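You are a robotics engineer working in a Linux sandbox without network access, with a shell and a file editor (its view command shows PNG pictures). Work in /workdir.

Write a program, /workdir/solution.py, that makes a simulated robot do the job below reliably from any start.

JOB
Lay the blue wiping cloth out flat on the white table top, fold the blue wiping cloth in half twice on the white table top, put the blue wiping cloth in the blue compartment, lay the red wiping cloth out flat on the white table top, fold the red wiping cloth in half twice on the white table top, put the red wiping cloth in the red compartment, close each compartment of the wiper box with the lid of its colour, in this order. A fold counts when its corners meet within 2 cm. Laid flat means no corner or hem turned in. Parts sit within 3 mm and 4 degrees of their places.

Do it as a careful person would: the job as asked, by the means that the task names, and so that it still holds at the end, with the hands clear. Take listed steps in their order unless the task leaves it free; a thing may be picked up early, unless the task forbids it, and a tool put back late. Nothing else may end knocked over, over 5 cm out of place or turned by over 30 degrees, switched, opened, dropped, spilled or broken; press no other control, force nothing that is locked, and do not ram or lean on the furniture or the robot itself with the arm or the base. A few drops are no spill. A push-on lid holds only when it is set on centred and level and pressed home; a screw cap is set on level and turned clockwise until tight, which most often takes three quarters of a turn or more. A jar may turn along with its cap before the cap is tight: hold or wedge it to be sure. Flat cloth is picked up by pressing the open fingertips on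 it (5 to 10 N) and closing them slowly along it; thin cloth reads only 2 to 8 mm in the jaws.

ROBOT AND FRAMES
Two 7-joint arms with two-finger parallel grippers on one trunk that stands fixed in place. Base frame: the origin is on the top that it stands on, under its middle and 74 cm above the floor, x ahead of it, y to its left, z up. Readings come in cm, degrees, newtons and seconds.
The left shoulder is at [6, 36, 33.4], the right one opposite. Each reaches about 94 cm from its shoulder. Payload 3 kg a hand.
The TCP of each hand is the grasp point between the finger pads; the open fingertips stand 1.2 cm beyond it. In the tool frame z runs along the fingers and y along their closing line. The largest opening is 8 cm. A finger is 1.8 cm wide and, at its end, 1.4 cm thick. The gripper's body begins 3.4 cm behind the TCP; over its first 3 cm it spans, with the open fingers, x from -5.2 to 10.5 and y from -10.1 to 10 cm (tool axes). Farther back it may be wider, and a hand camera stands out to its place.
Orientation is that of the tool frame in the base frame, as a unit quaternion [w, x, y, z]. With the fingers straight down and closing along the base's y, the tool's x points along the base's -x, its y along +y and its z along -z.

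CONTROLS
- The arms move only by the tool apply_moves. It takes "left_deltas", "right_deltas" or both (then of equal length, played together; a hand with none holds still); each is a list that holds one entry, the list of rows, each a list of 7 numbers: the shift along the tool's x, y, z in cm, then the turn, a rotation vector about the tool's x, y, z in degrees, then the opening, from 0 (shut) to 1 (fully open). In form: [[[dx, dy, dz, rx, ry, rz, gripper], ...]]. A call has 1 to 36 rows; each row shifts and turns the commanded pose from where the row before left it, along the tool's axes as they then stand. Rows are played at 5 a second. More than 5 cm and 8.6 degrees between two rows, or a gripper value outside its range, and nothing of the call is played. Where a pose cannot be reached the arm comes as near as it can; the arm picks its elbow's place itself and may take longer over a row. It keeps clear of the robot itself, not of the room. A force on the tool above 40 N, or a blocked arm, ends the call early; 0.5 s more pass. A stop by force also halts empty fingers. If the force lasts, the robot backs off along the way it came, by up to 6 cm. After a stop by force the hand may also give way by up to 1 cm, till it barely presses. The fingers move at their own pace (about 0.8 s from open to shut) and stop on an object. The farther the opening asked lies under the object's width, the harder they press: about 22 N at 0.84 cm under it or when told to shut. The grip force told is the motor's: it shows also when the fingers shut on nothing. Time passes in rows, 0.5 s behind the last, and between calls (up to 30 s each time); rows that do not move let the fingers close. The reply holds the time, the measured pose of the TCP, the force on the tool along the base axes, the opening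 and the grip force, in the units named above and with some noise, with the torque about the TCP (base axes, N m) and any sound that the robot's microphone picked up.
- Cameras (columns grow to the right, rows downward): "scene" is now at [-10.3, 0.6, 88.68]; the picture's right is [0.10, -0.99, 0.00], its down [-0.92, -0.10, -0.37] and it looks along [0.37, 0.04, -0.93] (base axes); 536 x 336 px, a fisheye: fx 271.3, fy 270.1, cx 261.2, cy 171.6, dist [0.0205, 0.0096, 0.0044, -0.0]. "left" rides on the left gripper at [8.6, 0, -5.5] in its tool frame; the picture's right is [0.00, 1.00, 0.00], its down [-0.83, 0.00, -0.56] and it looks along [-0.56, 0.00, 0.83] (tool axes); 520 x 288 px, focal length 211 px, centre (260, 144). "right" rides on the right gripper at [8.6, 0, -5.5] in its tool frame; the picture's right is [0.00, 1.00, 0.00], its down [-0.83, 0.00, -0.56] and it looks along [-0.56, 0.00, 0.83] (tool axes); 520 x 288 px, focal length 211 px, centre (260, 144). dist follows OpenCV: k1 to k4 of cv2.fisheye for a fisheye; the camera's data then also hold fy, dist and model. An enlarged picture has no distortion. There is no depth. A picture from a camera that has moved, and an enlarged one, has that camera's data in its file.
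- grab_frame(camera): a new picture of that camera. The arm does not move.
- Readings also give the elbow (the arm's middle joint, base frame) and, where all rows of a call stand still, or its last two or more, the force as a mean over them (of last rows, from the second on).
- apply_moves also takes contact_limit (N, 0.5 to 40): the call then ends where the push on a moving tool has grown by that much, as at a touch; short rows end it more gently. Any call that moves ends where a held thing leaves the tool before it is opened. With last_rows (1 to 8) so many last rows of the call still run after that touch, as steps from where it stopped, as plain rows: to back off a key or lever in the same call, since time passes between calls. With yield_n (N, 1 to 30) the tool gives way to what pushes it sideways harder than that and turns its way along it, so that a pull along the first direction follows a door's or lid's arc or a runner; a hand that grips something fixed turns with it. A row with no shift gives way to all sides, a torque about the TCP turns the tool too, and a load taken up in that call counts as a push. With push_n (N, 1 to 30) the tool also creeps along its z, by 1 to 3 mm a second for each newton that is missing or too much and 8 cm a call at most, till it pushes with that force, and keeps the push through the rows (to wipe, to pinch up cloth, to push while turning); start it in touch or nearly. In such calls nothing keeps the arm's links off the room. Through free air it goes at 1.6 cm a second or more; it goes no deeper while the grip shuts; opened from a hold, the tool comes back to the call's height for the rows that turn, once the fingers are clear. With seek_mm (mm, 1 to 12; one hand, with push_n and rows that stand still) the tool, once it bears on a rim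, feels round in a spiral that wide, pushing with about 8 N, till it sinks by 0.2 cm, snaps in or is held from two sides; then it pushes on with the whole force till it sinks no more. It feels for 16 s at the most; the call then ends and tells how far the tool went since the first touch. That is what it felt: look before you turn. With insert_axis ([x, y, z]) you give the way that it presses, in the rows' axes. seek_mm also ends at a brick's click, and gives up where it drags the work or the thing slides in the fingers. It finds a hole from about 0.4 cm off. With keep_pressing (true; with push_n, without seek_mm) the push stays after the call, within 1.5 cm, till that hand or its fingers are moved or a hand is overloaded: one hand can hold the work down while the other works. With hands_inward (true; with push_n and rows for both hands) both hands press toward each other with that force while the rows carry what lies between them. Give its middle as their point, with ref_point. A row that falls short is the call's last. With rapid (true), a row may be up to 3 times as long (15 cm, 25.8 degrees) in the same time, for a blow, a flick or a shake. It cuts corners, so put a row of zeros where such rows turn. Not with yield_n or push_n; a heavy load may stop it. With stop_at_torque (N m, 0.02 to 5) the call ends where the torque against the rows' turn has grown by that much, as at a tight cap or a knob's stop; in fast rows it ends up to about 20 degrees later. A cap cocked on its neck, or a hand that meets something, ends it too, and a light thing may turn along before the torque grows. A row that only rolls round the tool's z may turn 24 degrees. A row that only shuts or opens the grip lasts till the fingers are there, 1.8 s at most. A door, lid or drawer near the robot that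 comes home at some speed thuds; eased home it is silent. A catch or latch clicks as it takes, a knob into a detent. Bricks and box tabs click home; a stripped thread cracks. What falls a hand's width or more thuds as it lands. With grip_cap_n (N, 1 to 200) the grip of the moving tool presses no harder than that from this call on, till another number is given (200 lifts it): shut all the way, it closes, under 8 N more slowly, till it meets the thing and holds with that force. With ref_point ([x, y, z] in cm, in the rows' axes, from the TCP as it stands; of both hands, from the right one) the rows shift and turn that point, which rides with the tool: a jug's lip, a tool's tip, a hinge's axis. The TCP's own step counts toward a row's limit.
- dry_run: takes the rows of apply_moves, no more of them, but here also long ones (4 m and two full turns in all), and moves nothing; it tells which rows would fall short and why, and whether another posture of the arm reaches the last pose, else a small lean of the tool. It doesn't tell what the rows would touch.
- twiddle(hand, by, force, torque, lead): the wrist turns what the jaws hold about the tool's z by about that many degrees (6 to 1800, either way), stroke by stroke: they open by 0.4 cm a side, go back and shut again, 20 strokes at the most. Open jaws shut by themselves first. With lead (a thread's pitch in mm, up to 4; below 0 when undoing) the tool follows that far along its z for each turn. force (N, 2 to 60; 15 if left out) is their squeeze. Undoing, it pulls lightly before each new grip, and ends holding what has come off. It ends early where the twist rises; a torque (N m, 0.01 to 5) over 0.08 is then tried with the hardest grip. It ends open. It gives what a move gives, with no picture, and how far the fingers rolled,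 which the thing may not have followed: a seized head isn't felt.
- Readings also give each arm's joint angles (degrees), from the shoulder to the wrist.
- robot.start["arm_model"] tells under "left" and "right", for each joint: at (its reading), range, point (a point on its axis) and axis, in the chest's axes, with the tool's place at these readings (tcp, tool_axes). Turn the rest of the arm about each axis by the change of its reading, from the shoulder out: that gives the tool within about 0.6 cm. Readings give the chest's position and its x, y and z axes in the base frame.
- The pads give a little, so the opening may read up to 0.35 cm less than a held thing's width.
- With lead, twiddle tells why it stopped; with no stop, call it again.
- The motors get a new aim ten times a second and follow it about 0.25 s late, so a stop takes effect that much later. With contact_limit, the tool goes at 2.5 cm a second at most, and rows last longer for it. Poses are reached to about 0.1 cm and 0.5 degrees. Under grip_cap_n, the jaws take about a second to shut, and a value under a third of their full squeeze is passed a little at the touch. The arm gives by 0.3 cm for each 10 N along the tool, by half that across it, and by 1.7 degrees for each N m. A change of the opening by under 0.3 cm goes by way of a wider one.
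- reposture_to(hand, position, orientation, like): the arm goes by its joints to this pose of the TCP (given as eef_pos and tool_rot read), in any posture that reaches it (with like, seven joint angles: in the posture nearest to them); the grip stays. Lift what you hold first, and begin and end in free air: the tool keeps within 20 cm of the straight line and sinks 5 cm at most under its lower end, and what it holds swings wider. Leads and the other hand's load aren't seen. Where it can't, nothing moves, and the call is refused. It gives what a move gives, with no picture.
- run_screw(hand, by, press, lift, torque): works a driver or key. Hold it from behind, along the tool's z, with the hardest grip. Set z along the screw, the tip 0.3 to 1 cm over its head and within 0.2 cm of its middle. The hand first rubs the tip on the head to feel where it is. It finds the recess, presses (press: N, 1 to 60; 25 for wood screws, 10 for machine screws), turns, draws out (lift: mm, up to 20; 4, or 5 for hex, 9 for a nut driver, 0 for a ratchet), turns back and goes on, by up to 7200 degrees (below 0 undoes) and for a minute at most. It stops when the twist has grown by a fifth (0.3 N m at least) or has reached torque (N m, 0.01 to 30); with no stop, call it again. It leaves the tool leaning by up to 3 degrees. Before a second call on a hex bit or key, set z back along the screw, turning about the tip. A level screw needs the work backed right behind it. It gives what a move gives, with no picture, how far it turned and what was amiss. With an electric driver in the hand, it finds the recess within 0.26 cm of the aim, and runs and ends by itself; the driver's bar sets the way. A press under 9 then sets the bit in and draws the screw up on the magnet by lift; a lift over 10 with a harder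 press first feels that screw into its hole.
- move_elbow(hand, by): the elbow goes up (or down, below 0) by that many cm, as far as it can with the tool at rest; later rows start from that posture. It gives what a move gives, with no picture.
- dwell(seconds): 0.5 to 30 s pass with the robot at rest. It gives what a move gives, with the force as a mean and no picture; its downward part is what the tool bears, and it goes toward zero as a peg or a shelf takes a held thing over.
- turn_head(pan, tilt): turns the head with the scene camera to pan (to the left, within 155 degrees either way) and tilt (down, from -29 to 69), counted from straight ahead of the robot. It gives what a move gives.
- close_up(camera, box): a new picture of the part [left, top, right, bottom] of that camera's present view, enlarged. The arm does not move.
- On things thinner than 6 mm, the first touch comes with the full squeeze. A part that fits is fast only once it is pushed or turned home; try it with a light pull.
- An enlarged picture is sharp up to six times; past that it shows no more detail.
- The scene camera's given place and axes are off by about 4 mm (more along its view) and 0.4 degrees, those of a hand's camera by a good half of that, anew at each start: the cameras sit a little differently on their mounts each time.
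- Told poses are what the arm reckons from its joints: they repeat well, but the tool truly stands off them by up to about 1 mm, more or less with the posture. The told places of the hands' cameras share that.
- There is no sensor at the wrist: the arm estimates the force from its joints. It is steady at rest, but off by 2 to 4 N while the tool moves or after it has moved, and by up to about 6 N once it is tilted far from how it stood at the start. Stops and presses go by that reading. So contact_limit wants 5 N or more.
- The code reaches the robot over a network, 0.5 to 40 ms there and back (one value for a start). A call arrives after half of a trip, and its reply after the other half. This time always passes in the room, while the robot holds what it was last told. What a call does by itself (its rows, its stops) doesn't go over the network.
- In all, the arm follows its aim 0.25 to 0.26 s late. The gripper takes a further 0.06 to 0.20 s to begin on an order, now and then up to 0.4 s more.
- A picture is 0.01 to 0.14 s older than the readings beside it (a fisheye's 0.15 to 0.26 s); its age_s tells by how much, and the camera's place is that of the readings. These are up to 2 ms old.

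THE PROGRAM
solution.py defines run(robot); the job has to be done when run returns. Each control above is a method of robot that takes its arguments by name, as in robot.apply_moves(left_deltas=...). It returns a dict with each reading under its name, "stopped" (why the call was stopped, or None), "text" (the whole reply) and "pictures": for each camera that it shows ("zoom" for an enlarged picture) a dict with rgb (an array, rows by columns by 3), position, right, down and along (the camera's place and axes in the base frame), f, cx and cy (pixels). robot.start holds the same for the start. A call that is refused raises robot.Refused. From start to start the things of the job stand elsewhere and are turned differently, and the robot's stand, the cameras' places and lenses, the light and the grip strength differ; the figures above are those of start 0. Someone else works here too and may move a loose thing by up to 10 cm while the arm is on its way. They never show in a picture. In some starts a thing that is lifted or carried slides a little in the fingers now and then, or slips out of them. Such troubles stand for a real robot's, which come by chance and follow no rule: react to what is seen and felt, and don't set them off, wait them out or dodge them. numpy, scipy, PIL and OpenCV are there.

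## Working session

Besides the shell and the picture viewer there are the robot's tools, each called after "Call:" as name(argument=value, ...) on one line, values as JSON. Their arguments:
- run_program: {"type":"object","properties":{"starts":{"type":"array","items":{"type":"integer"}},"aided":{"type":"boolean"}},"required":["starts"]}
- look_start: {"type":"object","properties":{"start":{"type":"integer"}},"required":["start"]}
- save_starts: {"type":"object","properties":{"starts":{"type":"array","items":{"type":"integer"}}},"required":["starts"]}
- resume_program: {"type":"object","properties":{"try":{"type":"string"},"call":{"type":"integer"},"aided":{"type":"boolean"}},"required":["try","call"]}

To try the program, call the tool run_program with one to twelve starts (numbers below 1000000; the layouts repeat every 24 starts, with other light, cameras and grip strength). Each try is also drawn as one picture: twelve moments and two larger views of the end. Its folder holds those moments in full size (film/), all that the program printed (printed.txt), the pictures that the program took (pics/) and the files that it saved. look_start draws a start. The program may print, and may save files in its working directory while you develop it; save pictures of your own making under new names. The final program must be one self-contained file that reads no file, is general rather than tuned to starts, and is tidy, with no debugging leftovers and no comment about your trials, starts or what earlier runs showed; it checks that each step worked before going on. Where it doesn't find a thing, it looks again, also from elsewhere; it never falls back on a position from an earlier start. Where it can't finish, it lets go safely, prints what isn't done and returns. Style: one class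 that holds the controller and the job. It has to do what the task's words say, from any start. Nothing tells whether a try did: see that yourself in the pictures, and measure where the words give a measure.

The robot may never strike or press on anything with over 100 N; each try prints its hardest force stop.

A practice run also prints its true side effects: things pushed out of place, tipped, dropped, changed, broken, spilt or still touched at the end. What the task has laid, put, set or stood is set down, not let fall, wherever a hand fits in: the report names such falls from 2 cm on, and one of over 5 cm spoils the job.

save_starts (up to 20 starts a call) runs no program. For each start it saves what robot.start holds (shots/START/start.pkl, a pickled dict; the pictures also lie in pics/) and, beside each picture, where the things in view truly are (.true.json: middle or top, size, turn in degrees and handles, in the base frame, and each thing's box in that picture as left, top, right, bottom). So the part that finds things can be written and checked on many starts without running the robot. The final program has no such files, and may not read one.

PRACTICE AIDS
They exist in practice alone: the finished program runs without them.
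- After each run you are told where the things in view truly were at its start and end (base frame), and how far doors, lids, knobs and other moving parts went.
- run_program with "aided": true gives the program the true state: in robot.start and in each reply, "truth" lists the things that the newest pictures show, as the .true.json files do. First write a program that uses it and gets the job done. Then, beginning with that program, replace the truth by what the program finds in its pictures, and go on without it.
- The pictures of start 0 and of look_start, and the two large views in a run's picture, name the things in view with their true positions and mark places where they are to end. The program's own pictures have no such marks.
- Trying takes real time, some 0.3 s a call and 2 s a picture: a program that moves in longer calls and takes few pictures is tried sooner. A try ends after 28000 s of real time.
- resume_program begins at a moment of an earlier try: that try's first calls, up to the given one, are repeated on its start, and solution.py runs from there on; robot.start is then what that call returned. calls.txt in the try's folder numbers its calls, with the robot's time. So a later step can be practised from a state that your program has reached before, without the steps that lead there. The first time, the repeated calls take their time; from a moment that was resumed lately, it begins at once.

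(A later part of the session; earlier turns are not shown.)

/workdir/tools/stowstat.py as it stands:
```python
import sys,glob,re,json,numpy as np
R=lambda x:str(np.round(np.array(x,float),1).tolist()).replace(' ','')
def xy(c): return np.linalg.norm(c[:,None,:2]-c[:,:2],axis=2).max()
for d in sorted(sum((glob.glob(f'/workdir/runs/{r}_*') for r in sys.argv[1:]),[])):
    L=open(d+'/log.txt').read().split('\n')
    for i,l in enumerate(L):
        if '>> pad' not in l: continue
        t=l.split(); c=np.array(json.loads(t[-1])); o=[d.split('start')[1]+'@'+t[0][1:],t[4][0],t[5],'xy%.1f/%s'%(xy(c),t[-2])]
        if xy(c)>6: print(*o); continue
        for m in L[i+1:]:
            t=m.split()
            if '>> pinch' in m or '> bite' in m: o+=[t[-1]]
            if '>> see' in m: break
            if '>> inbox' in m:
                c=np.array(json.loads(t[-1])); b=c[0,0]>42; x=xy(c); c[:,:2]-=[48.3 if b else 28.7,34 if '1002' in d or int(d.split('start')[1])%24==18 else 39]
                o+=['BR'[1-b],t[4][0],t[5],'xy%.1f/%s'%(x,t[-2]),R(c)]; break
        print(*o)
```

```bash
cd /workdir; python3 tools/sm.py 057; python3 tools/hang.py 2 057; python3 tools/stowstat.py 057
```

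```text
2400: 25 r 45 50 r clr 50 Hx 53 H 06:F3.7 H 07:F1.4 st 08:F1.2 cor0.6(0.1) fold1 H 09:S1.1/0.4(0.4) fold2_5.4_3.2_0.25 !left121 H 25 PADF(3.8) l BOXT(4.6)@306 16 r 15 l 18 H 19 !left202 H 28 r 30 l 34 !left245 H 20:F2.8 H 21:F1.1 cor0.8(0.6) fold1 H 22:S0.9/0.3(2.5) fold2_5.4_3.2_0.25 H[.29,.26] 23:P0.8/0.6(2.3) PADT(2.3)
2403: 24 r 38 l 58 r clr 59 !left59 H 05:F1.9 st 06:F1.1 cor0.6(0.1) fold1 H 07:S1.2/0.5(0.3) fold2_5.4_3.45_0.18 H[.30,.99] 08:P0.9/0.8(5.0) PADT(5.0) l BOXT(3.1)@303 21 r 22 l 34 rx r 30 l 50 H 16:F1.0 cor0.4(0.1) fold1 H 17:S1.0/0.4(0.5) fold2_5.4_3.2_0.25 H[.46,.23] 18:P1.0/3.4(11.7) PADF(11.7) r 33 l 57 H 22:F0.9 cor0.3(0.1) fold1 H
2407: 22 r 34 l 51 r clr 27 r 24 l 27 !force84 !force85 !force86 H 33 r 47 l 47 H 88 H 88 H 89 H 89 H 88 H 88 H 89 H 89 H 88 H 88 H 88 H 89 H
2409: 25 r 21 l 28 r clr 29 !force58 !force59 !force60 !force61 H 61 !left79 !force80 H 06:F1.1 cor0.5(0.1) fold1 H 07:S1.0/0.5(0.4) fold2_5.4_3.45_0.18 H[.32,.68] 08:P1.2/1.6(4.0) PADT(4.0) l BOXT(3.9)@292 19 r 19 l 25 r 43 l 52 !force208 H 16:F3.9 H 17:F1.8 st 18:F1.3 cor0.2(0.1) fold1 H 19:S0.8/0.3(0.7) fold2_5.4_3.2_0.25 H[.34,.39] 20:P0.8/0.5(1.2) PADT(1.2) l BOXT(1.5)@625 lid !force319 blueOK@657 lid !force338
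2412: 25 r 29 l 49 r clr 50 H 05:F1.2 cor0.5(0.1) fold1 H 06:S0.8/0.5(0.3) fold2_5.4_3.2_0.25 H[.35,.47] 07:P1.1/2.4(4.6) PADF(4.6) l BOXT(4.7)@250 21 r 37 l 42 H 72 H 14:F2.5 H 15:F1.3 cor0.4(0.1) fold1 H 16:S1.1/0.4(2.4) fold2_5.4_3.2_0.25 H[.35,.23] 17:P1.0/2.2(7.2) PADF(7.2) l BOXF(7.0)@535 lid !force276 blueOK@565 lid !force295 redOK@595 blueOK@598
2416: 26 r 34 l 41 r clr 41 r 38 l 58 !force84 !force85 !force86 !force87 H 07:F2.0 st 08:F1.8 H 09:F1.0 cor0.8(0.1) fold1 H 10:S0.6/0.3(0.8) fold2_5.4_3.45_0.18 H[.35,.42] 11:P0.9/0.5(1.2) PADT(1.2) l BOXT(3.3)@358 21 r 28 l 46 !force212 Hx 49 H 85 H 19:F0.9 cor1.1(0.7) fold1 H 20:S1.1/0.5(0.9) fold2_5.4_3.45_0.18 H[.42,.24] 21:P0.9/0.1(1.3) PADT(1.3) l BOXF(1.8)@650 lid !force327 blueOK@679
2417: 25 r 34 l 03:P1.0/7.9(31.6) r clr 04:P1.0/7.9(31.6) H 78 !force76 !force77 !force78 !force79 H 06:F1.1 cor0.1(0.1) fold1 H 07:S0.8/0.6(0.9) fold2_5.4_3.2_0.25 H[.38,.24] 28 PADF(10.7) r 26 !force150 !force151 l 42 H 75 H 13:F1.2 cor1.0(1.0) fold1 H 14:S0.8/0.3(0.7) fold2_5.4_3.2_0.25 H[.34,1.03] 15:P0.8/1.8(7.2) PADF(7.2) l BOXF(6.5)@517 20 r 38 40 !left276 H 43 !force294 H 22:F1.1 cor1.4(1.3) fold1 H 23:S0.8/0.5(1.7) fold2_5.4_3.45_0.18 H[.34,.23]
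2419: 20 r 37 l 47 r clr 47 H 05:F1.5 st 06:F1.4 cor0.3(0.1) fold1 !force100 !force101 H 07:S1.7/0.4(0.8) H 49 r 19 l 52 H 11:F1.5 st 12:F1.0 cor0.6(0.1) fold1 H 13:S0.9/0.2(1.1) fold2_5.4_3.45_0.18 H[.36,.24] 14:P1.2/2.2(6.8) PADF(6.8) l BOXF(7.1)@504 20 r 25 l 30 H 30 r 30 l 46 r
2420: 23 r 29 l 03:S1.4/5.9(18.7) r clr 04:S1.4/6.0(18.8) H 05:F1.0 cor0.6(0.1) fold1 H 06:S1.1/0.4(0.4) fold2_5.4_3.2_0.25 !left97 H 07:P0.9/3.6(9.2) PADF(9.2) r 33 40 r 28 l 45 H 53 !force176 H 14:F1.2 cor0.4(0.1) fold1 H 15:S0.8/0.3(0.5) fold2_5.4_3.2_0.25 H[.40,.43] 16:P0.7/0.3(1.2) PADT(1.2) l BOXT(1.4)@490 18 r 13 18 r 29 32 H 24:F7.7 H 25:F1.2 cor0.6(0.1) fold1 H 26:S1.0/0.4(1.1) fold2_5.4_3.45_0.18
2421: 27 r 34 l 29 r clr 31 r 36 l 42 Hx 42 r 38 l 47 H 70 H 11:F6.5 H 12:F3.1 H 13:F1.7 st 14:F1.5 cor1.0(0.6) fold1 H 15:S0.6/0.4(0.8) fold2_5.4_3.45_0.18 H[.34,.68] 16:P0.6/2.0(5.3) PADF(5.3) l BOXF(6.5)@528 20 r 30 l 33 H 22:S2.8/4.4(25.1) !force305 !force306 !force307 Hx 23:S2.4/4.7(25.7) r 37
2422: 20 r 34 35 r clr 35 H 05:S1.5/11.2(26.1) H 06:F2.3 H 07:F1.5 st 08:F1.1 cor1.0(0.7) fold1 H 09:S0.7/0.4(1.2) fold2_5.4_3.45_0.18 H[.36,1.04] 10:P1.0/2.9(7.7) PADF(7.7) r 37 42 H 51 H !reach180 29 r 51 l 43 H 48 H 48 H 45 H 21:F4.2 H 22:F0.8 cor0.9(0.4) fold1 H 23:S0.7/0.3(0.5) fold2_5.4_3.45_0.18
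2423: 26 r 38 l 40 r clr 40 r 44 lx l 42 !force90 !force91 H 07:F2.6 H 08:F1.4 st 09:F1.0 cor1.6(1.0) fold1 H 10:S0.8/0.3(1.4) fold2_5.4_3.2_0.25 H[.36,.43] 11:P0.6/0.4(1.9) PADT(1.9) l BOXT(2.5)@396 20 r 26 l 39 H 63 H 18:F1.0 cor0.5(0.1) fold1 H 19:S1.2/0.3(0.6) fold2_5.4_3.2_0.25 H[.43,.29] 20:P0.6/0.6(2.7) PADT(2.7) l BOXF(6.1)@652 lid !force324
057_2420@206 5.4/3.2/0.25 0.41 0.43 in [0.2,-0.3,0.2,-0.5] y [1.3,0.9,1.1,0.8] xy 1.0 x [0.1,0.2,-0.6,0.3] y [0.1,-0.1,0.2,-0.3] z [1.1,0.7,0.1,0.1]
057_2423@150 5.4/3.2/0.25 0.36 0.43 in [0.9,-0.4,0.4,-0.2] y [1.6,1.3,1.8,0.8] xy 1.1 x [-0.1,0.4,-0.5,0.2] y [-0.0,0.1,0.4,-0.4] z [1.9,1.2,0.1,0.9]
057_2409@267 5.4/3.2/0.25 0.34 0.39 in [0.2,-0.3,0.4,-0.2] y [1.0,1.2,1.4,0.4] xy 1.2 x [0.1,0.4,-0.7,0.3] y [-0.2,0.1,0.3,-0.3] z [0.7,0.5,0.1,0.3]
057_2416@141 5.4/3.45/0.18 0.35 0.42 in [1.0,-0.3,0.0,0.0] y [1.5,1.2,1.5,0.8] xy 1.2 x [-0.0,0.4,-0.4,0.2] y [0.0,0.1,0.4,-0.6] z [0.4,0.1,0.1,0.1]
057_2416@271 5.4/3.45/0.18 0.42 0.24 in [1.1,0.3,0.6,-0.1] y [1.4,1.6,1.6,0.8] xy 1.2 x [0.0,0.6,-0.6,0.0] y [0.0,0.0,0.2,-0.2] z [0.9,0.6,0.1,0.4]
057_2400@292 5.4/3.2/0.25 0.29 0.24 in [0.3,-0.6,1.7,-0.4] y [1.3,0.9,1.3,1.3] xy 2.3 x [0.3,0.8,-1.4,0.3] y [-0.1,-0.3,0.4,-0.1] z [0.6,0.2,0.1,0.1]
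057_2423@272 5.4/3.2/0.25 0.43 0.29 in [1.3,0.2,0.7,-1.1] y [-0.2,-1.8,1.0,-0.2] xy 2.7 x [-0.6,0.4,-0.8,0.8] y [0.0,-1.3,1.1,0.1] z [0.4,0.3,0.1,0.1]
057_2400@112 5.4/3.2/0.25 0.34 0.91 in [1.9,1.1,-0.0,-1.7] y [0.6,0.3,0.1,-1.3] xy 3.7 x [-1.4,-0.8,0.3,2.0] y [0.5,0.2,0.2,-1.0] z [1.0,0.9,0.7,0.3]
057_2409@110 5.4/3.45/0.18 0.32 0.64 in [2.7,1.6,0.4,-1.3] y [2.8,1.7,1.0,-0.8] xy 3.9 x [-0.8,-0.7,-0.0,1.7] y [1.2,0.8,-0.2,-1.8] z [0.1,0.1,0.2,0.7]
057_2412@86 5.4/3.2/0.25 0.35 0.47 in [2.0,1.6,-1.1,-1.5] y [2.7,2.3,-1.1,-0.9] xy 4.6 x [-1.3,-1.0,0.9,1.4] y [1.8,1.5,-1.5,-1.9] z [0.2,0.1,0.2,0.4]
057_2403@106 5.4/3.45/0.18 0.29 0.65 in [1.0,-1.7,1.9,1.4] y [1.2,-1.3,2.5,1.9] xy 5.0 x [-0.1,2.2,-1.4,-0.8] y [-0.0,-2.1,1.3,0.9] z [0.7,0.1,0.1,0.7]
057_2421@216 5.4/3.45/0.18 0.34 0.65 in [2.7,1.2,0.7,-1.6] y [3.3,1.8,0.5,-1.4] xy 5.3 x [-1.4,-0.5,-0.0,2.0] y [1.8,0.9,-0.4,-2.4] z [1.3,0.6,0.1,0.5]
057_2419@198 5.4/3.45/0.18 0.36 0.24 in [0.3,-3.1,0.2,-3.1] y [1.2,-4.9,0.2,-3.4] xy 6.7 x [-1.5,2.1,-2.2,1.7] y [2.4,-3.0,2.2,-1.8] z [0.3,0.7,0.1,0.1]
057_2412@221 5.4/3.2/0.25 0.35 0.23 in [0.1,-3.4,1.8,-3.4] y [0.8,-5.8,0.7,-5.0] xy 7.2 x [-1.8,1.9,-2.1,2.0] y [3.2,-3.0,2.8,-2.9] z [0.1,0.3,0.1,0.1]
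057_2417@214 5.4/3.2/0.25 0.34 1.03 in [0.2,-2.9,1.6,-3.2] y [1.4,-3.7,0.8,-3.7] xy 7.2 x [-1.1,1.9,-2.8,2.0] y [2.2,-2.6,2.9,-2.4] z [0.9,0.8,0.5,0.1]
057_2422@118 5.4/3.45/0.18 0.36 1.01 in [1.4,-3.8,0.1,-3.2] y [1.6,-5.2,0.6,-5.8] xy 7.6 x [-2.7,2.2,-1.4,2.0] y [2.9,-2.4,2.6,-3.1] z [1.0,0.5,0.2,0.3]
057_2420@88 5.4/3.2/0.25 0.43 1.09 in [1.4,-2.0,0.0,-4.8] y [0.5,-4.3,0.5,-6.6] xy 9.2 x [-2.8,0.9,-1.5,3.2] y [2.9,-2.1,3.2,-4.1] z [0.3,0.7,0.1,0.5]
057_2417@111 5.4/3.2/0.25 0.36 0.24 in [0.2,-2.4,0.8,-4.9] y [-0.8,-5.8,1.9,-5.6] xy 10.6 x [-1.8,1.1,-2.3,3.0] y [2.6,-3.1,4.8,-4.4] z [0.2,0.6,0.1,-1.2]
057_2403@238 5.4/3.2/0.25 0.45 0.23 in [0.1,-5.0,0.6,-5.1] y [1.0,-8.4,0.7,-7.7] xy 11.7 x [-2.7,2.9,-3.2,2.9] y [5.0,-5.0,5.0,-4.8] z [0.4,0.1,0.1,-0.3]
2400@133 F [6.4,7.5,9.5,7.3] xy3.7/3.8 6.2 w0.22 B T [9.2,8.6] xy3.9/4.6 [[5.4,-8.9,3.1],[6.5,-9.0,1.4],[7.4,-5.5,0.8],[6.2,-7.9,1.2]]
2400@312 T [7.3,7.1,7.2,7.4] xy2.3/2.3 7.0
2403@126 T [7.3,8.0,8.8,7.9] xy5.0/5.0 6.2 w0.36 B T [9.2,9.0] xy2.9/3.1 [[4.1,-7.8,1.5],[6.6,-7.0,1.3],[6.9,-7.0,0.5],[6.2,-5.8,1.0]]
2403@258 F [7.2,10.6,12.4,7.1] xy11.7/11.7
2409@130 T [7.4,8.9,8.5,7.1] xy3.9/4.0 6.2 w0.69 B T [9.3,8.6] xy3.8/3.9 [[4.4,-8.3,1.0],[5.5,-6.7,0.6],[7.0,-5.8,0.6],[6.8,-5.3,0.5]]
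2409@287 T [7.5,7.0,7.3,7.5] xy1.2/1.2 6.2 w0.33 R T [8.1,8.4] xy1.4/1.5 [[8.1,-6.2,0.5],[6.8,-6.0,1.2],[7.6,-7.2,1.2],[7.5,-7.0,1.0]]
2412@106 F [7.3,10.0,8.7,7.2] xy4.6/4.6 7.0 w0.70 B T [9.3,9.4] xy4.7/4.7 [[2.6,-7.7,1.0],[6.4,-5.5,0.5],[6.7,-5.4,0.6],[2.8,-7.3,0.8]]
2412@241 F [7.5,8.9,10.4,7.0] xy7.2/7.2
2416@161 T [7.6,7.2,7.2,7.4] xy1.2/1.2 6.2 w0.98 B T [8.9,9.9] xy3.3/3.3 [[6.6,-5.4,0.5],[7.1,-3.9,0.8],[6.2,-7.1,0.7],[6.0,-6.5,0.6]]
2416@291 T [7.4,7.4,7.2,7.3] xy1.2/1.3 7.0 w0.28 R F 0.0 xy1.6/1.8 [[3.0,-8.7,1.1],[3.1,-8.5,0.9],[3.9,-7.6,0.5],[3.0,-7.1,2.0]]
2417@131 F [7.4,7.6,11.5,8.8] xy10.6/10.7
2417@234 F [7.2,8.1,10.1,7.6] xy7.2/7.2
2419@218 F [7.2,8.9,10.4,7.2] xy6.7/6.8
2420@109 F [6.5,9.7,12.5,7.2] xy9.2/9.2
2420@226 T [7.5,7.0,7.2,7.1] xy1.0/1.2 6.2 w0.43 B T [7.7,8.2] xy1.1/1.4 [[7.3,-6.3,0.5],[6.5,-7.1,1.4],[6.8,-7.1,1.2],[6.7,-7.1,0.5]]
2421@236 F [7.5,9.9,9.1,7.1] xy5.3/5.3 7.0 w0.23 B F [9.9,9.1] xy6.4/6.5 [[1.8,-9.1,2.8],[4.5,-8.7,0.5],[7.2,-5.6,1.7],[5.2,-8.4,1.4]]
2422@138 F [6.9,9.5,11.4,7.2] xy7.6/7.7
2423@172 T [7.6,7.1,7.1,7.1] xy1.1/1.9 7.0 w0.46 B T [7.9,8.5] xy1.1/2.5 [[7.6,-5.9,0.5],[6.6,-5.7,2.8],[7.0,-6.6,1.7],[6.6,-6.4,1.4]]
2423@292 T [7.2,7.7,8.0,7.5] xy2.7/2.7 6.2 w0.24 R F 0.0 xy6.0/6.1 [[6.4,-9.0,0.8],[6.8,-8.5,0.5],[8.1,-3.2,0.5],[4.4,-7.9,0.9]]
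```

```bash
cd /workdir; ls; wc -l core.py dev.py; sed -n 1,520p core.py
```

```text
base.py
core.py
dev.py
exp.py
old
pics
runs
shots
solution.py
start0
tools
view
  973 core.py
  113 dev.py
 1086 total
"""Flatten, fold and stow two wiping cloths, then close the wiper box with its two lids."""
import re
from itertools import chain, product
from types import SimpleNamespace

import cv2
import numpy as np
from scipy.spatial.transform import Rotation

HANDS = ("right", "left")
COLOURS = ("blue", "red")
SIDE = {"right": -1, "left": 1}
SHOULDER = {"right": np.array([6.0, -36.0]), "left": np.array([6.0, 36.0])}
PARK = {"right": (53, -44), "left": (47, 62)}
REST_POSTURE = [-15, 10, 0, 135, 0, 35, -105]
AHEAD, LEFT = np.eye(2)
WAYS = np.array([(1, 0), (0, 1), (-1, 0), (0, -1)])
CLOTH, CELL = 30.0, 5.0         # side of a cloth and of one square of its check, cm
OPENING, RIM, PITCH = 18.4, 5.0, 19.6       # a compartment: inner side, wall height, distance to the other one
LID, LID_TOP, SEATED = 19.0, 0.95, 5.25     # a lid: side, height of its plate on the table and on the box
TOUCH = 1.4                     # height of the TCP when the fingertips meet one layer of cloth
GIVE = 0.03                     # how far an arm gives along its tool, cm for each newton
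EMPTY = 0.08                    # shut jaws that read less than this hold nothing
# The way of the TCP that trails a hanging cloth out on the table: distance before the end, and height.
TRAIL = ((46.5, 39), (39, 35.8), (30, 29), (19.5, 20.5), (11.2, 12.7), (5.5, 6), (3, 2.7), (0, 2.7))
# The way of the TCP that lays a folded cloth into a compartment: distance past its middle, and height.
STOW_LAY = ((-25, 5), (-18, 5), (-11.5, 10.5), (-7, 10.5), (-1.5, 8.5), (5.4, 5.5), (4.3, 2.9))


def unit(vector):
    return np.asarray(vector, float) / (np.linalg.norm(vector) + 1e-9)


def across(vector):
    return np.array([-vector[1], vector[0]])


def bearing(vector):
    return np.degrees(np.arctan2(vector[1], vector[0]))


def heading(degrees):
    return np.array([np.cos(np.radians(degrees)), np.sin(np.radians(degrees))])


def nearest_turn(angle, to, period):
    return (angle - to + period / 2) % period - period / 2 + to


def disc(size):
    return cv2.getStructuringElement(cv2.MORPH_ELLIPSE, (int(size) | 1, int(size) | 1))


def pose(xy=(np.nan, np.nan), z=np.nan, yaw=np.nan, lean=(np.nan, np.nan), gap=np.nan):
    """A waypoint; what is left out stays as it is. lean tips the wrist that way, in degrees."""
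    return np.array([*xy, z, yaw, *lean, gap], float)


def attitude(waypoint):
    """The tool's orientation at a waypoint: fingers down, turned by yaw, then leant."""
    return (Rotation.from_rotvec([-waypoint[5], waypoint[4], 0], degrees=True)
            * Rotation.from_euler("z", waypoint[3], degrees=True) * Rotation.from_quat([0, 1, 0, 0]))


class WiperJob:
    """The controller of the robot and the job that it does."""

    def __init__(self, robot):
        self.robot = robot
        self.state = dict(robot.start)
        self.aim = {hand: pose(yaw=0, gap=8) for hand in HANDS}
        for hand in HANDS:
            self.adopt_pose(hand)
        self.scene = None                   # the newest picture of the scene camera
        self.scene_shift = np.zeros(2)      # error of the scene camera on the table, from the hand cameras
        self.hand_errors = {hand: np.zeros(3) for hand in HANDS}    # of each hand's camera, along its own axes
        self.seats = {}                     # where each compartment was last seen
        self.lids, self.lid_rests = {}, {}  # where each lid was last set down, and where it lay at first
        self.table_end = None               # x of the far edge of the table
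        self.held_edge = np.zeros(2)        # the way that the edge last held points, as the cloth was laid down
        self.chance = np.random.default_rng(0)      # varies the choice among pinches that are about as good

    @property
    def box_side(self):
        """y of the box wall that faces the cloths."""
        return min(seat.middle[1] for seat in self.seats.values()) - PITCH / 2

    @property
    def lane(self):
        """y of the middle of the place where cloths are worked."""
        return self.box_side - 31

    # ------------------------------------------------------------------ motion

    def call(self, control, **arguments):
        reply = getattr(self.robot, control)(**arguments)
        self.state.update(reply)
        return reply

    def position(self, hand):
        return np.array(self.state[hand + "_eef_pos"], float)

    def width(self, hand):
        return self.state[hand + "_gripper_width"]

    def adopt_pose(self, hand):
        """Take the measured pose as the one that the next rows start from."""
        turn = Rotation.from_quat(np.roll(self.state[hand + "_tool_rot"], -1))
        up = turn.apply([0, 0, -1])
        lean = unit(up[:2]) * np.degrees(np.arccos(min(1.0, up[2])))
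        upright = Rotation.from_rotvec([lean[1], -lean[0], 0], degrees=True) * turn
        yaw = nearest_turn(bearing(upright.apply([-1, 0, 0])), self.aim[hand][3], 360)
        place = self.position(hand)
        self.aim[hand] = pose(place[:2], place[2], yaw, lean, self.aim[hand][6])

    def move(self, paths, step=4.8, hold=0, **options):
        """Lead the hands through their waypoints in step with each other; tell whether they arrived."""
        tracks = {hand: [self.aim[hand]] for hand in paths}
        for index in range(max(map(len, paths.values()))):
            goals, count = {}, 1
            for hand, path in paths.items():
                last, goal = tracks[hand][-1], path[min(index, len(path) - 1)]
                goals[hand] = np.where(np.isnan(goal), last, goal)
                change = goals[hand] - last
                count = max(count, np.linalg.norm(change[:3]) / step, np.linalg.norm(change[3:6]) / 7.5,
                            -change[6] / (2.5 * step))
            for hand, track in tracks.items():
                track.extend(np.linspace(track[-1], goals[hand], int(np.ceil(count)) + 1)[1:])
        tracks = {hand: np.array(track + track[-1:] * hold) for hand, track in tracks.items()}
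        while True:
            done, stopped = self.play({hand: track[:37] for hand, track in tracks.items()}, options)
            tracks = {hand: track[done:] for hand, track in tracks.items()}
            if stopped and not ("left the tool" in stopped and self.holding(paths)):
                return False
            if all(len(track) == 1 for track in tracks.values()):
                return True
            if stopped:         # only a spare pleat has slid out of the jaws
                return self.move({hand: track[1:] for hand, track in tracks.items()}, step, **options)

    def play(self, tracks, options):
        """Play one call's worth of poses; give the number of rows done, and the reason if they ended short."""
        rows = {hand + "_deltas": [[[*attitude(a).inv().apply(b[:3] - a[:3]).tolist(),
                                     *(attitude(a).inv() * attitude(b)).as_rotvec(degrees=True).tolist(),
                                     float(np.clip(b[6] / 8, 0, 1))] for a, b in zip(track, track[1:])]]
                for hand, track in tracks.items()}
        stopped = self.call("apply_moves", **rows, **options)["stopped"]
        last_row = re.search(r"row (\d+)", stopped or "")
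        done = min(int(last_row[1]) if last_row else 36, *(len(track) - 1 for track in tracks.values()))
        short = [hand for hand, track in tracks.items() if np.linalg.norm(track[-1, :3] - self.position(hand)) > 1.5]
        for hand, track in tracks.items():
            self.aim[hand] = track[done]
            if stopped or hand in short:
                self.adopt_pose(hand)
        return done, stopped or ("fell short" if short else None)

    @staticmethod
    def easy_lean(hand, xy):
        """Near its own shoulder an arm reaches the table only with the wrist leant outward."""
        outward = xy - SHOULDER[hand]
        return unit(outward) * np.clip(2.5 * (33 - np.linalg.norm(outward)), 0, 38)

    def arc(self, hand, goal, clear):
        """Waypoints that lift a hand to a clear height and swing it round its shoulder to the goal."""
        start = self.aim[hand].copy()
        start[2] = max(start[2], clear)
        goal = np.where(np.isnan(goal), start, goal)
        first, last = start[:2] - SHOULDER[hand], goal[:2] - SHOULDER[hand]
        shares = np.linspace(0, 1, 2 + int(abs(bearing(last) - bearing(first)) // 25))
        path = [start + share * (goal - start) for share in shares]
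        for share, point in zip(shares, path):
            reach = np.interp(share, [0, 1], [np.linalg.norm(first), np.linalg.norm(last)])
            point[:2] = SHOULDER[hand] + reach * heading(np.interp(share, [0, 1], [bearing(first), bearing(last)]))
        return path

    def travel(self, goals, clear=10):
        return self.move({hand: self.arc(hand, goal, clear) for hand, goal in goals.items()})

    def park(self):
        """Take both open hands out of the scene camera's way, with the elbows in their rest posture."""
        self.let_go()
        goals = {hand: pose(PARK[hand], 17, -90 * SIDE[hand], (0, 0), 4) for hand in HANDS}
        away = {hand: goal for hand, goal in goals.items() if np.abs(self.aim[hand] - goal).max() > 1}
        if away:
            self.travel(away)
        for hand, goal in goals.items():
            astray = np.linalg.norm(self.position(hand) - goal[:3]) > 2
            if astray or abs(self.state[hand + "_joint angles"][2]) > 20:
                try:
                    self.call("reposture_to", hand=hand, position=goal[:3].tolist(),
                              orientation=np.roll(attitude(goal).as_quat(), 1).tolist(), like=REST_POSTURE)
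                    self.aim[hand] = goal
                    self.adopt_pose(hand)
                except self.robot.Refused:
                    self.travel({hand: goal}, clear=20)

    # ------------------------------------------------------------------ pictures

    @staticmethod
    def project(camera, points):
        rays = np.asarray(points, float) - camera["position"]
        x, y, z = rays @ camera["right"], rays @ camera["down"], rays @ camera["along"]
        if camera.get("model") == "fisheye":
            radius = np.hypot(x, y) + 1e-9
            angle = np.arctan2(radius, z)
            scale = angle * np.polyval([*camera["dist"][::-1], 1], angle ** 2) / radius
        else:
            scale = 1 / np.maximum(z, 1e-3)
        return np.stack([camera["cx"] + camera["f"] * x * scale,
                         camera["cy"] + camera.get("fy", camera["f"]) * y * scale], -1)

    def picture(self, name):
        camera = dict(self.call("grab_frame", camera=name)["pictures"][name])
        axes = [camera[key] for key in ("right", "down", "along")]
        camera["position"] = camera["position"] + self.hand_errors.get(name, np.zeros(3)) @ axes
        return camera

    def centre_camera(self, hand):
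        """The two fingers mirror each other: where their axis lies in the picture tells how far aside the camera sits."""
        camera = self.picture(hand)
        column, row = self.project(camera, self.position(hand))
        band = camera["rgb"][int(row) - 12:int(row) + 25].astype(np.float32).mean(2)
        edges = np.abs(cv2.Sobel(np.log(band + 10), -1, 1, 0))
        match = cv2.matchTemplate(edges[:, 110:-110], cv2.flip(edges[:, 140:-140], 1), cv2.TM_CCOEFF_NORMED)
        axis = (edges.shape[1] - 1 + match.argmax() - 30) / 2
        depth = (self.position(hand) - camera["position"]) @ camera["along"]
        self.hand_errors[hand][0] += (column - axis) * depth / camera["f"]

    def top_view(self, camera, low, high, scale, height=0.2, shift=(0, 0)):
        """The picture drawn onto a level plane; columns run along x and rows along y, scale a cm."""
        x, y = np.meshgrid(*(np.arange(low[k], high[k], 1 / scale) - shift[k] for k in (0, 1)))
        pixels = self.project(camera, np.stack([x, y, np.full_like(x, height)], -1)).astype(np.float32)
        image = cv2.remap(np.ascontiguousarray(camera["rgb"]), pixels, None, cv2.INTER_LINEAR)
        image = cv2.GaussianBlur(image.astype(np.float32), (0, 0), 0.07 * scale)
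        bright = image.max(2)
        table = (bright - image.min(2) < 0.25 * bright) & (bright > 30)
        white = np.median(image[table & (bright >= np.median(bright[table]))], 0) if table.any() else 160
        return SimpleNamespace(image=image / white, low=np.asarray(low, float), scale=scale, height=height)

    @staticmethod
    def tint(view, colour):
        """How blue or how red each pixel is, whatever its brightness."""
        red, green, blue = np.moveaxis(view.image, 2, 0)
        strong, weak = (blue, red) if colour == "blue" else (red, np.maximum(green, blue))
        return (strong - weak) / (strong + weak + 0.1)

    def painted(self, view, colour, least):
        """Where a view has at least that much of the colour, with lettering and thin lines closed over."""
        mask = (self.tint(view, colour) > least).astype(np.uint8)
        mask = cv2.morphologyEx(mask, cv2.MORPH_CLOSE, disc(1.1 * view.scale))
        return cv2.morphologyEx(mask, cv2.MORPH_OPEN, disc(1.5 * view.scale))

    @staticmethod
    def sample(view, layer, points):
        """A layer of a view at these points of the table; zero outside of the view."""
        x, y = np.moveaxis(np.round((points - view.low) * view.scale).astype(int), -1, 0)
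        inside = (x >= 0) & (y >= 0) & (x < layer.shape[1]) & (y < layer.shape[0])
        return layer[y * inside, x * inside] * inside

    @staticmethod
    def outlines(view, mask, least):
        """The outlines, in cm, of the patches of a mask that cover at least that area; largest first."""
        contours = cv2.findContours(mask.astype(np.uint8), cv2.RETR_LIST, cv2.CHAIN_APPROX_NONE)[0]
        outlines = [(contour[:, 0] / view.scale + view.low).astype(np.float32) for contour in contours]
        return sorted((line for line in outlines if cv2.contourArea(line) >= least), key=cv2.contourArea, reverse=True)

    def survey(self):
        """Take a scene picture; find the box and the far edge of the table in it, which bound the work place."""
        self.scene = self.picture("scene")
        view = self.top_view(self.scene, (5, 10), (70, 80), 3, 0.4, self.scene_shift)
        blues, reds = ([np.percentile(line, 90, axis=0) - OPENING / 2 + 0.2
                        for line in self.outlines(view, self.painted(view, colour, 0.3), 120)] for colour in COLOURS)
        pairs = [pair for pair in product(blues, reds) if np.linalg.norm(pair[0] - pair[1] - PITCH * AHEAD) < 5]
        if not pairs:
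            return False
        if not self.seats or all(np.linalg.norm(self.seats[colour].middle - middle) > 2.5
                                 for colour, middle in zip(COLOURS, pairs[0])):
            self.seats = {colour: SimpleNamespace(middle=middle, angle=0.0) for colour, middle in zip(COLOURS, pairs[0])}
< truncated lines 294-295 >
... self.lane - 20), (75, self.lane + 25), 4, height=0)
            bright = np.median(view.image.mean(2), 0)
            self.table_end = 50 + (np.argmax(bright[:-4] - bright[4:]) + 2) / 4
        return True

    # ------------------------------------------------------------------ seeing cloth

    def mark_cloth(self, view, colour):
        """Add to a view where the cloth is, and where it is without the white lines of its check."""
        tint = self.tint(view, colour)
        view.mask = cv2.morphologyEx((tint > 0.2).astype(np.uint8), cv2.MORPH_CLOSE, disc(1.1 * view.scale))
        plain = (tint > 0.2) & (tint > 0.72 * cv2.morphologyEx(tint, cv2.MORPH_CLOSE, disc(1.3 * view.scale)))
        view.plain = cv2.morphologyEx(plain.astype(np.uint8), cv2.MORPH_OPEN, disc(0.7 * view.scale))
        return view

    def rough_outline(self, colour):
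        view = self.top_view(self.scene, (5, -60), (self.table_end + 5, self.box_side - 0.5), 3, shift=self.scene_shift)
        outlines = self.outlines(view, self.mark_cloth(view, colour).mask, 40)
        return outlines[0] if outlines else None

    def find_cloth(self, colour):
        """A sharp top view of the cloth with its outline and its flat facets, or None."""
        for pan in (None, -35, 25, 0):
            if pan is not None:
                self.call("turn_head", pan=pan, tilt=58)
            self.survey()
            outline = self.rough_outline(colour)
            if outline is None:
                continue
            low, high = outline.min(0) - 4, outline.max(0) + 4
            pixels = self.project(self.scene, np.c_[outline - self.scene_shift, np.zeros(len(outline))])
            size = np.array(self.scene["rgb"].shape[1::-1])
            half = min(np.ptp(pixels, axis=0).max() / 2 + 10, size[1] / 2)
            middle = np.clip((pixels.min(0) + pixels.max(0)) / 2, half, size - half)
            box = [int(value) for value in (*(middle - half), *(middle + half))]
            zoom = self.call("close_up", camera="scene", box=box)["pictures"]["zoom"]
            height = np.interp(cv2.contourArea(outline), [230, 430, 800], [1.0, 0.5, 0.2])
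            cloth = self.read_cloth(self.top_view(zoom, low, high, 10, height, self.scene_shift), colour)
            if cloth:
                return cloth
        return None

    def read_cloth(self, view, colour):
        outlines = self.outlines(view, self.mark_cloth(view, colour).mask, 40)
        if not outlines:
            return None
        moments = cv2.moments(outlines[0])
        view.colour, view.outline, view.area = colour, outlines[0], moments["m00"]
        view.middle = np.array([moments["m10"], moments["m01"]]) / moments["m00"]
        view.facets = self.facets(view)
        return view

    def facets(self, view):
        """The flat pieces of a cloth, largest first: whole squares of the check that share one lattice."""
        squares = []
        for outline in self.outlines(view, view.plain, 12):
            middle, sides, angle = cv2.minAreaRect(outline)
            if 3.5 < min(sides) and max(sides) < 5.4 and cv2.contourArea(outline) > 0.8 * sides[0] * sides[1]:
                squares.append((np.array(middle), angle))
        facets = []
        while squares:
            found = [(*squares.pop(), (0, 0))]
            for middle, angle, cell in found:
                for turn, (di, dj) in enumerate(WAYS):
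                    expected = middle + CELL * heading(angle + 90 * turn)
                    for index, (other, other_angle) in enumerate(squares):
                        other_angle = nearest_turn(other_angle, angle, 90)
                        if np.linalg.norm(other - expected) < 0.9 and abs(other_angle - angle) < 12:
                            found.append((squares.pop(index)[0], other_angle, (cell[0] + di, cell[1] + dj)))
                            break
            middles, angles, cells = (np.array(column) for column in zip(*found))
            seen, ideal = (middles - middles.mean(0)) @ [1, 1j], (cells - cells.mean(0)) @ [1, 1j]
            first = heading(np.angle(seen @ ideal.conj(), deg=True) if len(found) > 1 else angles[0])
            axes = np.array([first, across(first)])
            facets.append(SimpleNamespace(axes=axes, cells=cells, middles=middles,
                                          origin=middles.mean(0) - CELL * cells.mean(0) @ axes))
        return sorted(facets, key=lambda facet: -len(facet.cells))

    def borders_table(self, cloth, middle, outward):
        """Whether bare table lies beyond that side of a square of the check."""
        band = [middle + depth * outward + along * across(outward) for depth in (3.2, 4.2) for along in (-1.5, 0, 1.5)]
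        return self.sample(cloth, cloth.mask, np.array(band)).sum() <= 1

    def hems(self, cloth):
        """Stretches of the outline that run along a row of flat squares; free counts the squares that reach it."""
        hems = []
        for facet, way in product(cloth.facets, WAYS):
            outward = way @ facet.axes
            row = facet.middles[facet.cells @ way == (facet.cells @ way).max()]
            places = (cloth.outline - row.mean(0)) @ np.transpose([outward, across(outward)])
            places = np.roll(places, -np.argmin(np.hypot(places[:, 0] - CELL / 2, 4 * places[:, 1])), 0)
            astray = np.abs(places[:, 0] - places[0, 0]) > 1.6 + 0.12 * np.abs(places[:, 1])
            if 1 < places[0, 0] < 7 and astray.any():
                hems.append(SimpleNamespace(middle=row.mean(0), outward=outward, squares=len(row),
                                            places=places[np.arange(-np.argmax(astray[::-1]), np.argmax(astray))],
                                            free=sum(self.borders_table(cloth, middle, outward) for middle in row)))
        return hems

    def rectangle(self, cloth, cells):
        """Where the largest facet lies if it spans that many squares, and how far the outline strays from that."""
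        if not cloth.facets:
            return None
        facet = cloth.facets[0]
        span = np.ptp(facet.cells, axis=0) + 1
        if sorted(span) != sorted(cells):
            return None
        middle = facet.origin + CELL * (facet.cells.min(0) + facet.cells.max(0)) / 2 @ facet.axes
        border = [np.roll([side, along], k) for k in (0, 1) for side in (-1, 1) for along in np.linspace(-1, 1, 31)]
        border = middle + (border * (span * CELL / 2 - 0.25)) @ facet.axes
        # Hems stand up a little, so the scene camera sees them farther off than the squares.
        depths = np.array([cv2.pointPolygonTest(cloth.outline, tuple(point + 0.3 * AHEAD), True) for point in border])
        return SimpleNamespace(middle=middle, axes=facet.axes[np.argsort(-span)], squares=len(facet.cells),
                               border=border, depths=depths, lack=-depths.min(), excess=depths.max())

    def fits(self, cloth, cells, lack, excess):
        """Whether the cloth lies as a rectangle of that many squares, with its edge no farther in or out than that."""
        shape = self.rectangle(cloth, cells)
        return bool(shape) and shape.squares >= 0.83 * np.prod(cells) and shape.lack < lack and shape.excess < excess

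    def read_pad(self, view):
        """The top of a cloth folded twice: a square whose four white lines run on between eight more plain ones."""
        lines = [np.roll([side, along], k) for k in (0, 1) for side in (-2.5, 2.5) for along in np.linspace(-6.3, 6.3, 25)]
        insides = list(product((-5.8, -4, 0, 4, 5.8), repeat=2))
        far_from_lines = cv2.erode(view.plain, disc(1.3 * view.scale))
        for facet in view.facets:
            for middle in facet.middles:
                if (self.sample(view, far_from_lines, middle + lines @ facet.axes).mean() < 0.05
                        and self.sample(view, view.plain, middle + insides @ facet.axes).mean() > 0.9):
                    return SimpleNamespace(middle=middle, axes=facet.axes, view=view)
        return None

    def neat_pad(self, cloth):
        """The cloth as seen from straight above, if it is folded twice and its layers cover each other; else None."""
        view = self.top_view(self.look_down(cloth.middle), cloth.middle - 12, cloth.middle + 12, 10, 0.9)
        pad = self.read_cloth(view, cloth.colour) and self.read_pad(view)
        if not pad:
            return None
        pad.spine = max(*pad.axes, *-pad.axes, key=lambda axis: axis @ self.held_edge)
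        places = (view.outline - pad.middle) @ np.transpose([pad.spine, across(pad.spine)])
        self.extents = np.r_[places.max(0), -places.min(0)]
        # What the upper half has too much at the spine, the lower half lacks at the hems.
        return pad if np.abs(places).max() < 9.2 and places[:, 0].max() < 8.4 else None

    # ------------------------------------------------------------------ handling cloth

    def grasp_pose(self, hand, xy, closing, yaw_near=None, lean=(0, 0), gap=4):
        """The pose above a pinch that closes along that line, or None where the hand cannot work."""
        yaw = nearest_turn(bearing(closing) - 90, -70 * SIDE[hand] if yaw_near is None else yaw_near, 180)
        body = max((x * heading(yaw) + y * across(heading(yaw)))[1] for x in (-10.5, 5.2) for y in (-10, 10))
        easy = self.easy_lean(hand, xy)
        if (not 19 < np.linalg.norm(xy - SHOULDER[hand]) < 76 or abs(easy @ unit(closing)) > 12
                or xy[0] > self.table_end - 2 or xy[1] + body > self.box_side):
            return None
        return pose(xy, 10, yaw, easy @ heading(yaw) * heading(yaw) + lean, gap)

    def cloth_shift(self, hand, cloth):
        """How well the hand's camera knows the cloth again, and how far off from where the scene camera saw it."""
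        xy = self.aim[hand][:2]
        view = self.mark_cloth(self.top_view(self.picture(hand), xy - 7, xy + 6.95, 10, cloth.height), cloth.colour)
        expected = cv2.getRectSubPix(cloth.plain.astype(np.float32), (190, 190), tuple((xy - 0.05 - cloth.low) * 10))
        blurred = [cv2.GaussianBlur(layer.astype(np.float32), (0, 0), 2.5) for layer in (expected, view.plain)]
        match = cv2.resize(cv2.matchTemplate(*blurred, cv2.TM_CCOEFF_NORMED), (255, 255), interpolation=cv2.INTER_CUBIC)
        _, likeness, _, place = cv2.minMaxLoc(match)
        return likeness, (127 - np.array(place)) / 50

    def pinch(self, grasps, cloth=None, thickness=0.0, force=8, slowly=False, draw=(0, 0), ease=0):
        """Press the open fingertips on the cloth and shut them; with a view of it, check and trim the aim first.

        From a gap of ease on they no longer press: a taller pleat would lean over and jam crosswise between them.
        """
        if not self.travel(grasps):
            return False
        spots = {hand: grasp[:2] for hand, grasp in grasps.items()}
        if cloth:
            sightings = {hand: self.cloth_shift(hand, cloth) for hand in grasps}
            best, shift = max(sightings.values(), key=lambda sighting: sighting[0])
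            if best < 0.7 or min(likeness for likeness, _ in sightings.values()) < 0.55:
                return False
            for hand, (likeness, own_shift) in sightings.items():
                closing = across(heading(grasps[hand][3]))
                spots[hand] = spots[hand] + shift + (likeness > 0.9) * (own_shift - shift) @ closing * closing
            self.scene_shift = np.clip(self.scene_shift + 0.5 * shift, -2, 2)
        hover = TOUCH + thickness + 0.8
        self.move({hand: [pose(xy, hover + 2), pose(z=hover)] for hand, xy in spots.items()}, step=3, hold=1)
        self.press(spots, TOUCH + thickness, force)
        self.shut(grasps, ease, slowly, draw)
        if ease:
            self.move({hand: [pose(z=self.position(hand)[2] + self.up)] for hand in grasps})
            self.move({hand: [pose(z=self.aim[hand][2] + 0.03, gap=0)] for hand in grasps}, step=0.13, hold=1)
        self.move({hand: [pose(z=self.position(hand)[2] + 1.5, gap=0)] for hand in grasps})
        return self.holding(grasps)

    def press(self, spots, height, force):
        """Lower hands that hover over these spots to that height, and on until each bears with about that force."""
        def load(hand):
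            give = self.position(hand)[2] - self.aim[hand][2]
            return (give / GIVE + self.state[hand + "_wrist_force"][2]) / 2

        for hand in spots:
            self.aim[hand][:3] = self.position(hand) - (0, 0, GIVE * max(0, self.state[hand + "_wrist_force"][2] - 4))
        wanted = {hand: force + np.clip(load(hand), -2, 2) for hand in spots}
        steps = {hand: self.aim[hand][2] - height if load(hand) < 5 else 0 for hand in spots}
        for _ in range(6):
            self.move({hand: [pose(xy, max(0.8, self.aim[hand][2] - steps[hand]))] for hand, xy in spots.items()}, step=0.3)
            steps = {hand: (wanted[hand] - load(hand)) * GIVE * 1.2 for hand in spots}
            if all(abs(step) < 0.08 for step in steps.values()):
                break

    def shut(self, hands, gap, slowly, draw=(0, 0)):
        """Shut the jaws to that gap while the hands go on by draw. Rows at rest wait for the fingers, which is slower."""
        def strokes():
            return int(max(0, max(map(self.width, hands)) - gap) / (0.4 if any(draw) else 0.65)) + 1

        changes = {hand: pose(draw, 0 if slowly else 0.03, 0, (0, 0), gap - self.aim[hand][6]) for hand in hands}
        paths = {hand: self.aim[hand] + np.linspace(0, change, strokes() + 1) for hand, change in changes.items()}
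        for _ in range(7):
            if self.move({hand: path[-strokes():] for hand, path in paths.items()}):
                break
            for path in paths.values():
                path[:, 2] += 0.05

    def holding(self, hands):
        return all(self.width(hand) > EMPTY for hand in hands)

    def let_go(self):
        """Set whatever the hands still hold down on the work place, and open them."""
        shut = [hand for hand in HANDS if self.aim[hand][6] < 1]
        if not shut:
            return
        if any(self.holding([hand]) and self.aim[hand][2] > 7 for hand in shut):
            shift = (self.table_end - 20, self.lane) - np.mean([self.aim[hand][:2] for hand in shut], 0)
            self.move({hand: [pose(self.aim[hand][:2] + shift), pose(z=5)] for hand in shut}, step=3)
        self.move({hand: [pose(gap=6), pose(z=max(self.aim[hand][2], 10))] for hand in shut})

    def lead_pair(self, stations, splay=0, **options):
        """Lead both hands, as far apart as they are, through poses of their middle; at a yaw of 0 they stand abreast."""
        apart = self.aim["left"][:2] - self.aim["right"][:2]
        half = np.linalg.norm(apart) / 2 - 0.05
        paths = {hand: [] for hand in HANDS}
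        for station, hand in product(stations, HANDS):
            outward = SIDE[hand] * across(heading(station[3]))
            yaw = self.aim[hand][3] + station[3] - bearing(-across(apart))
```

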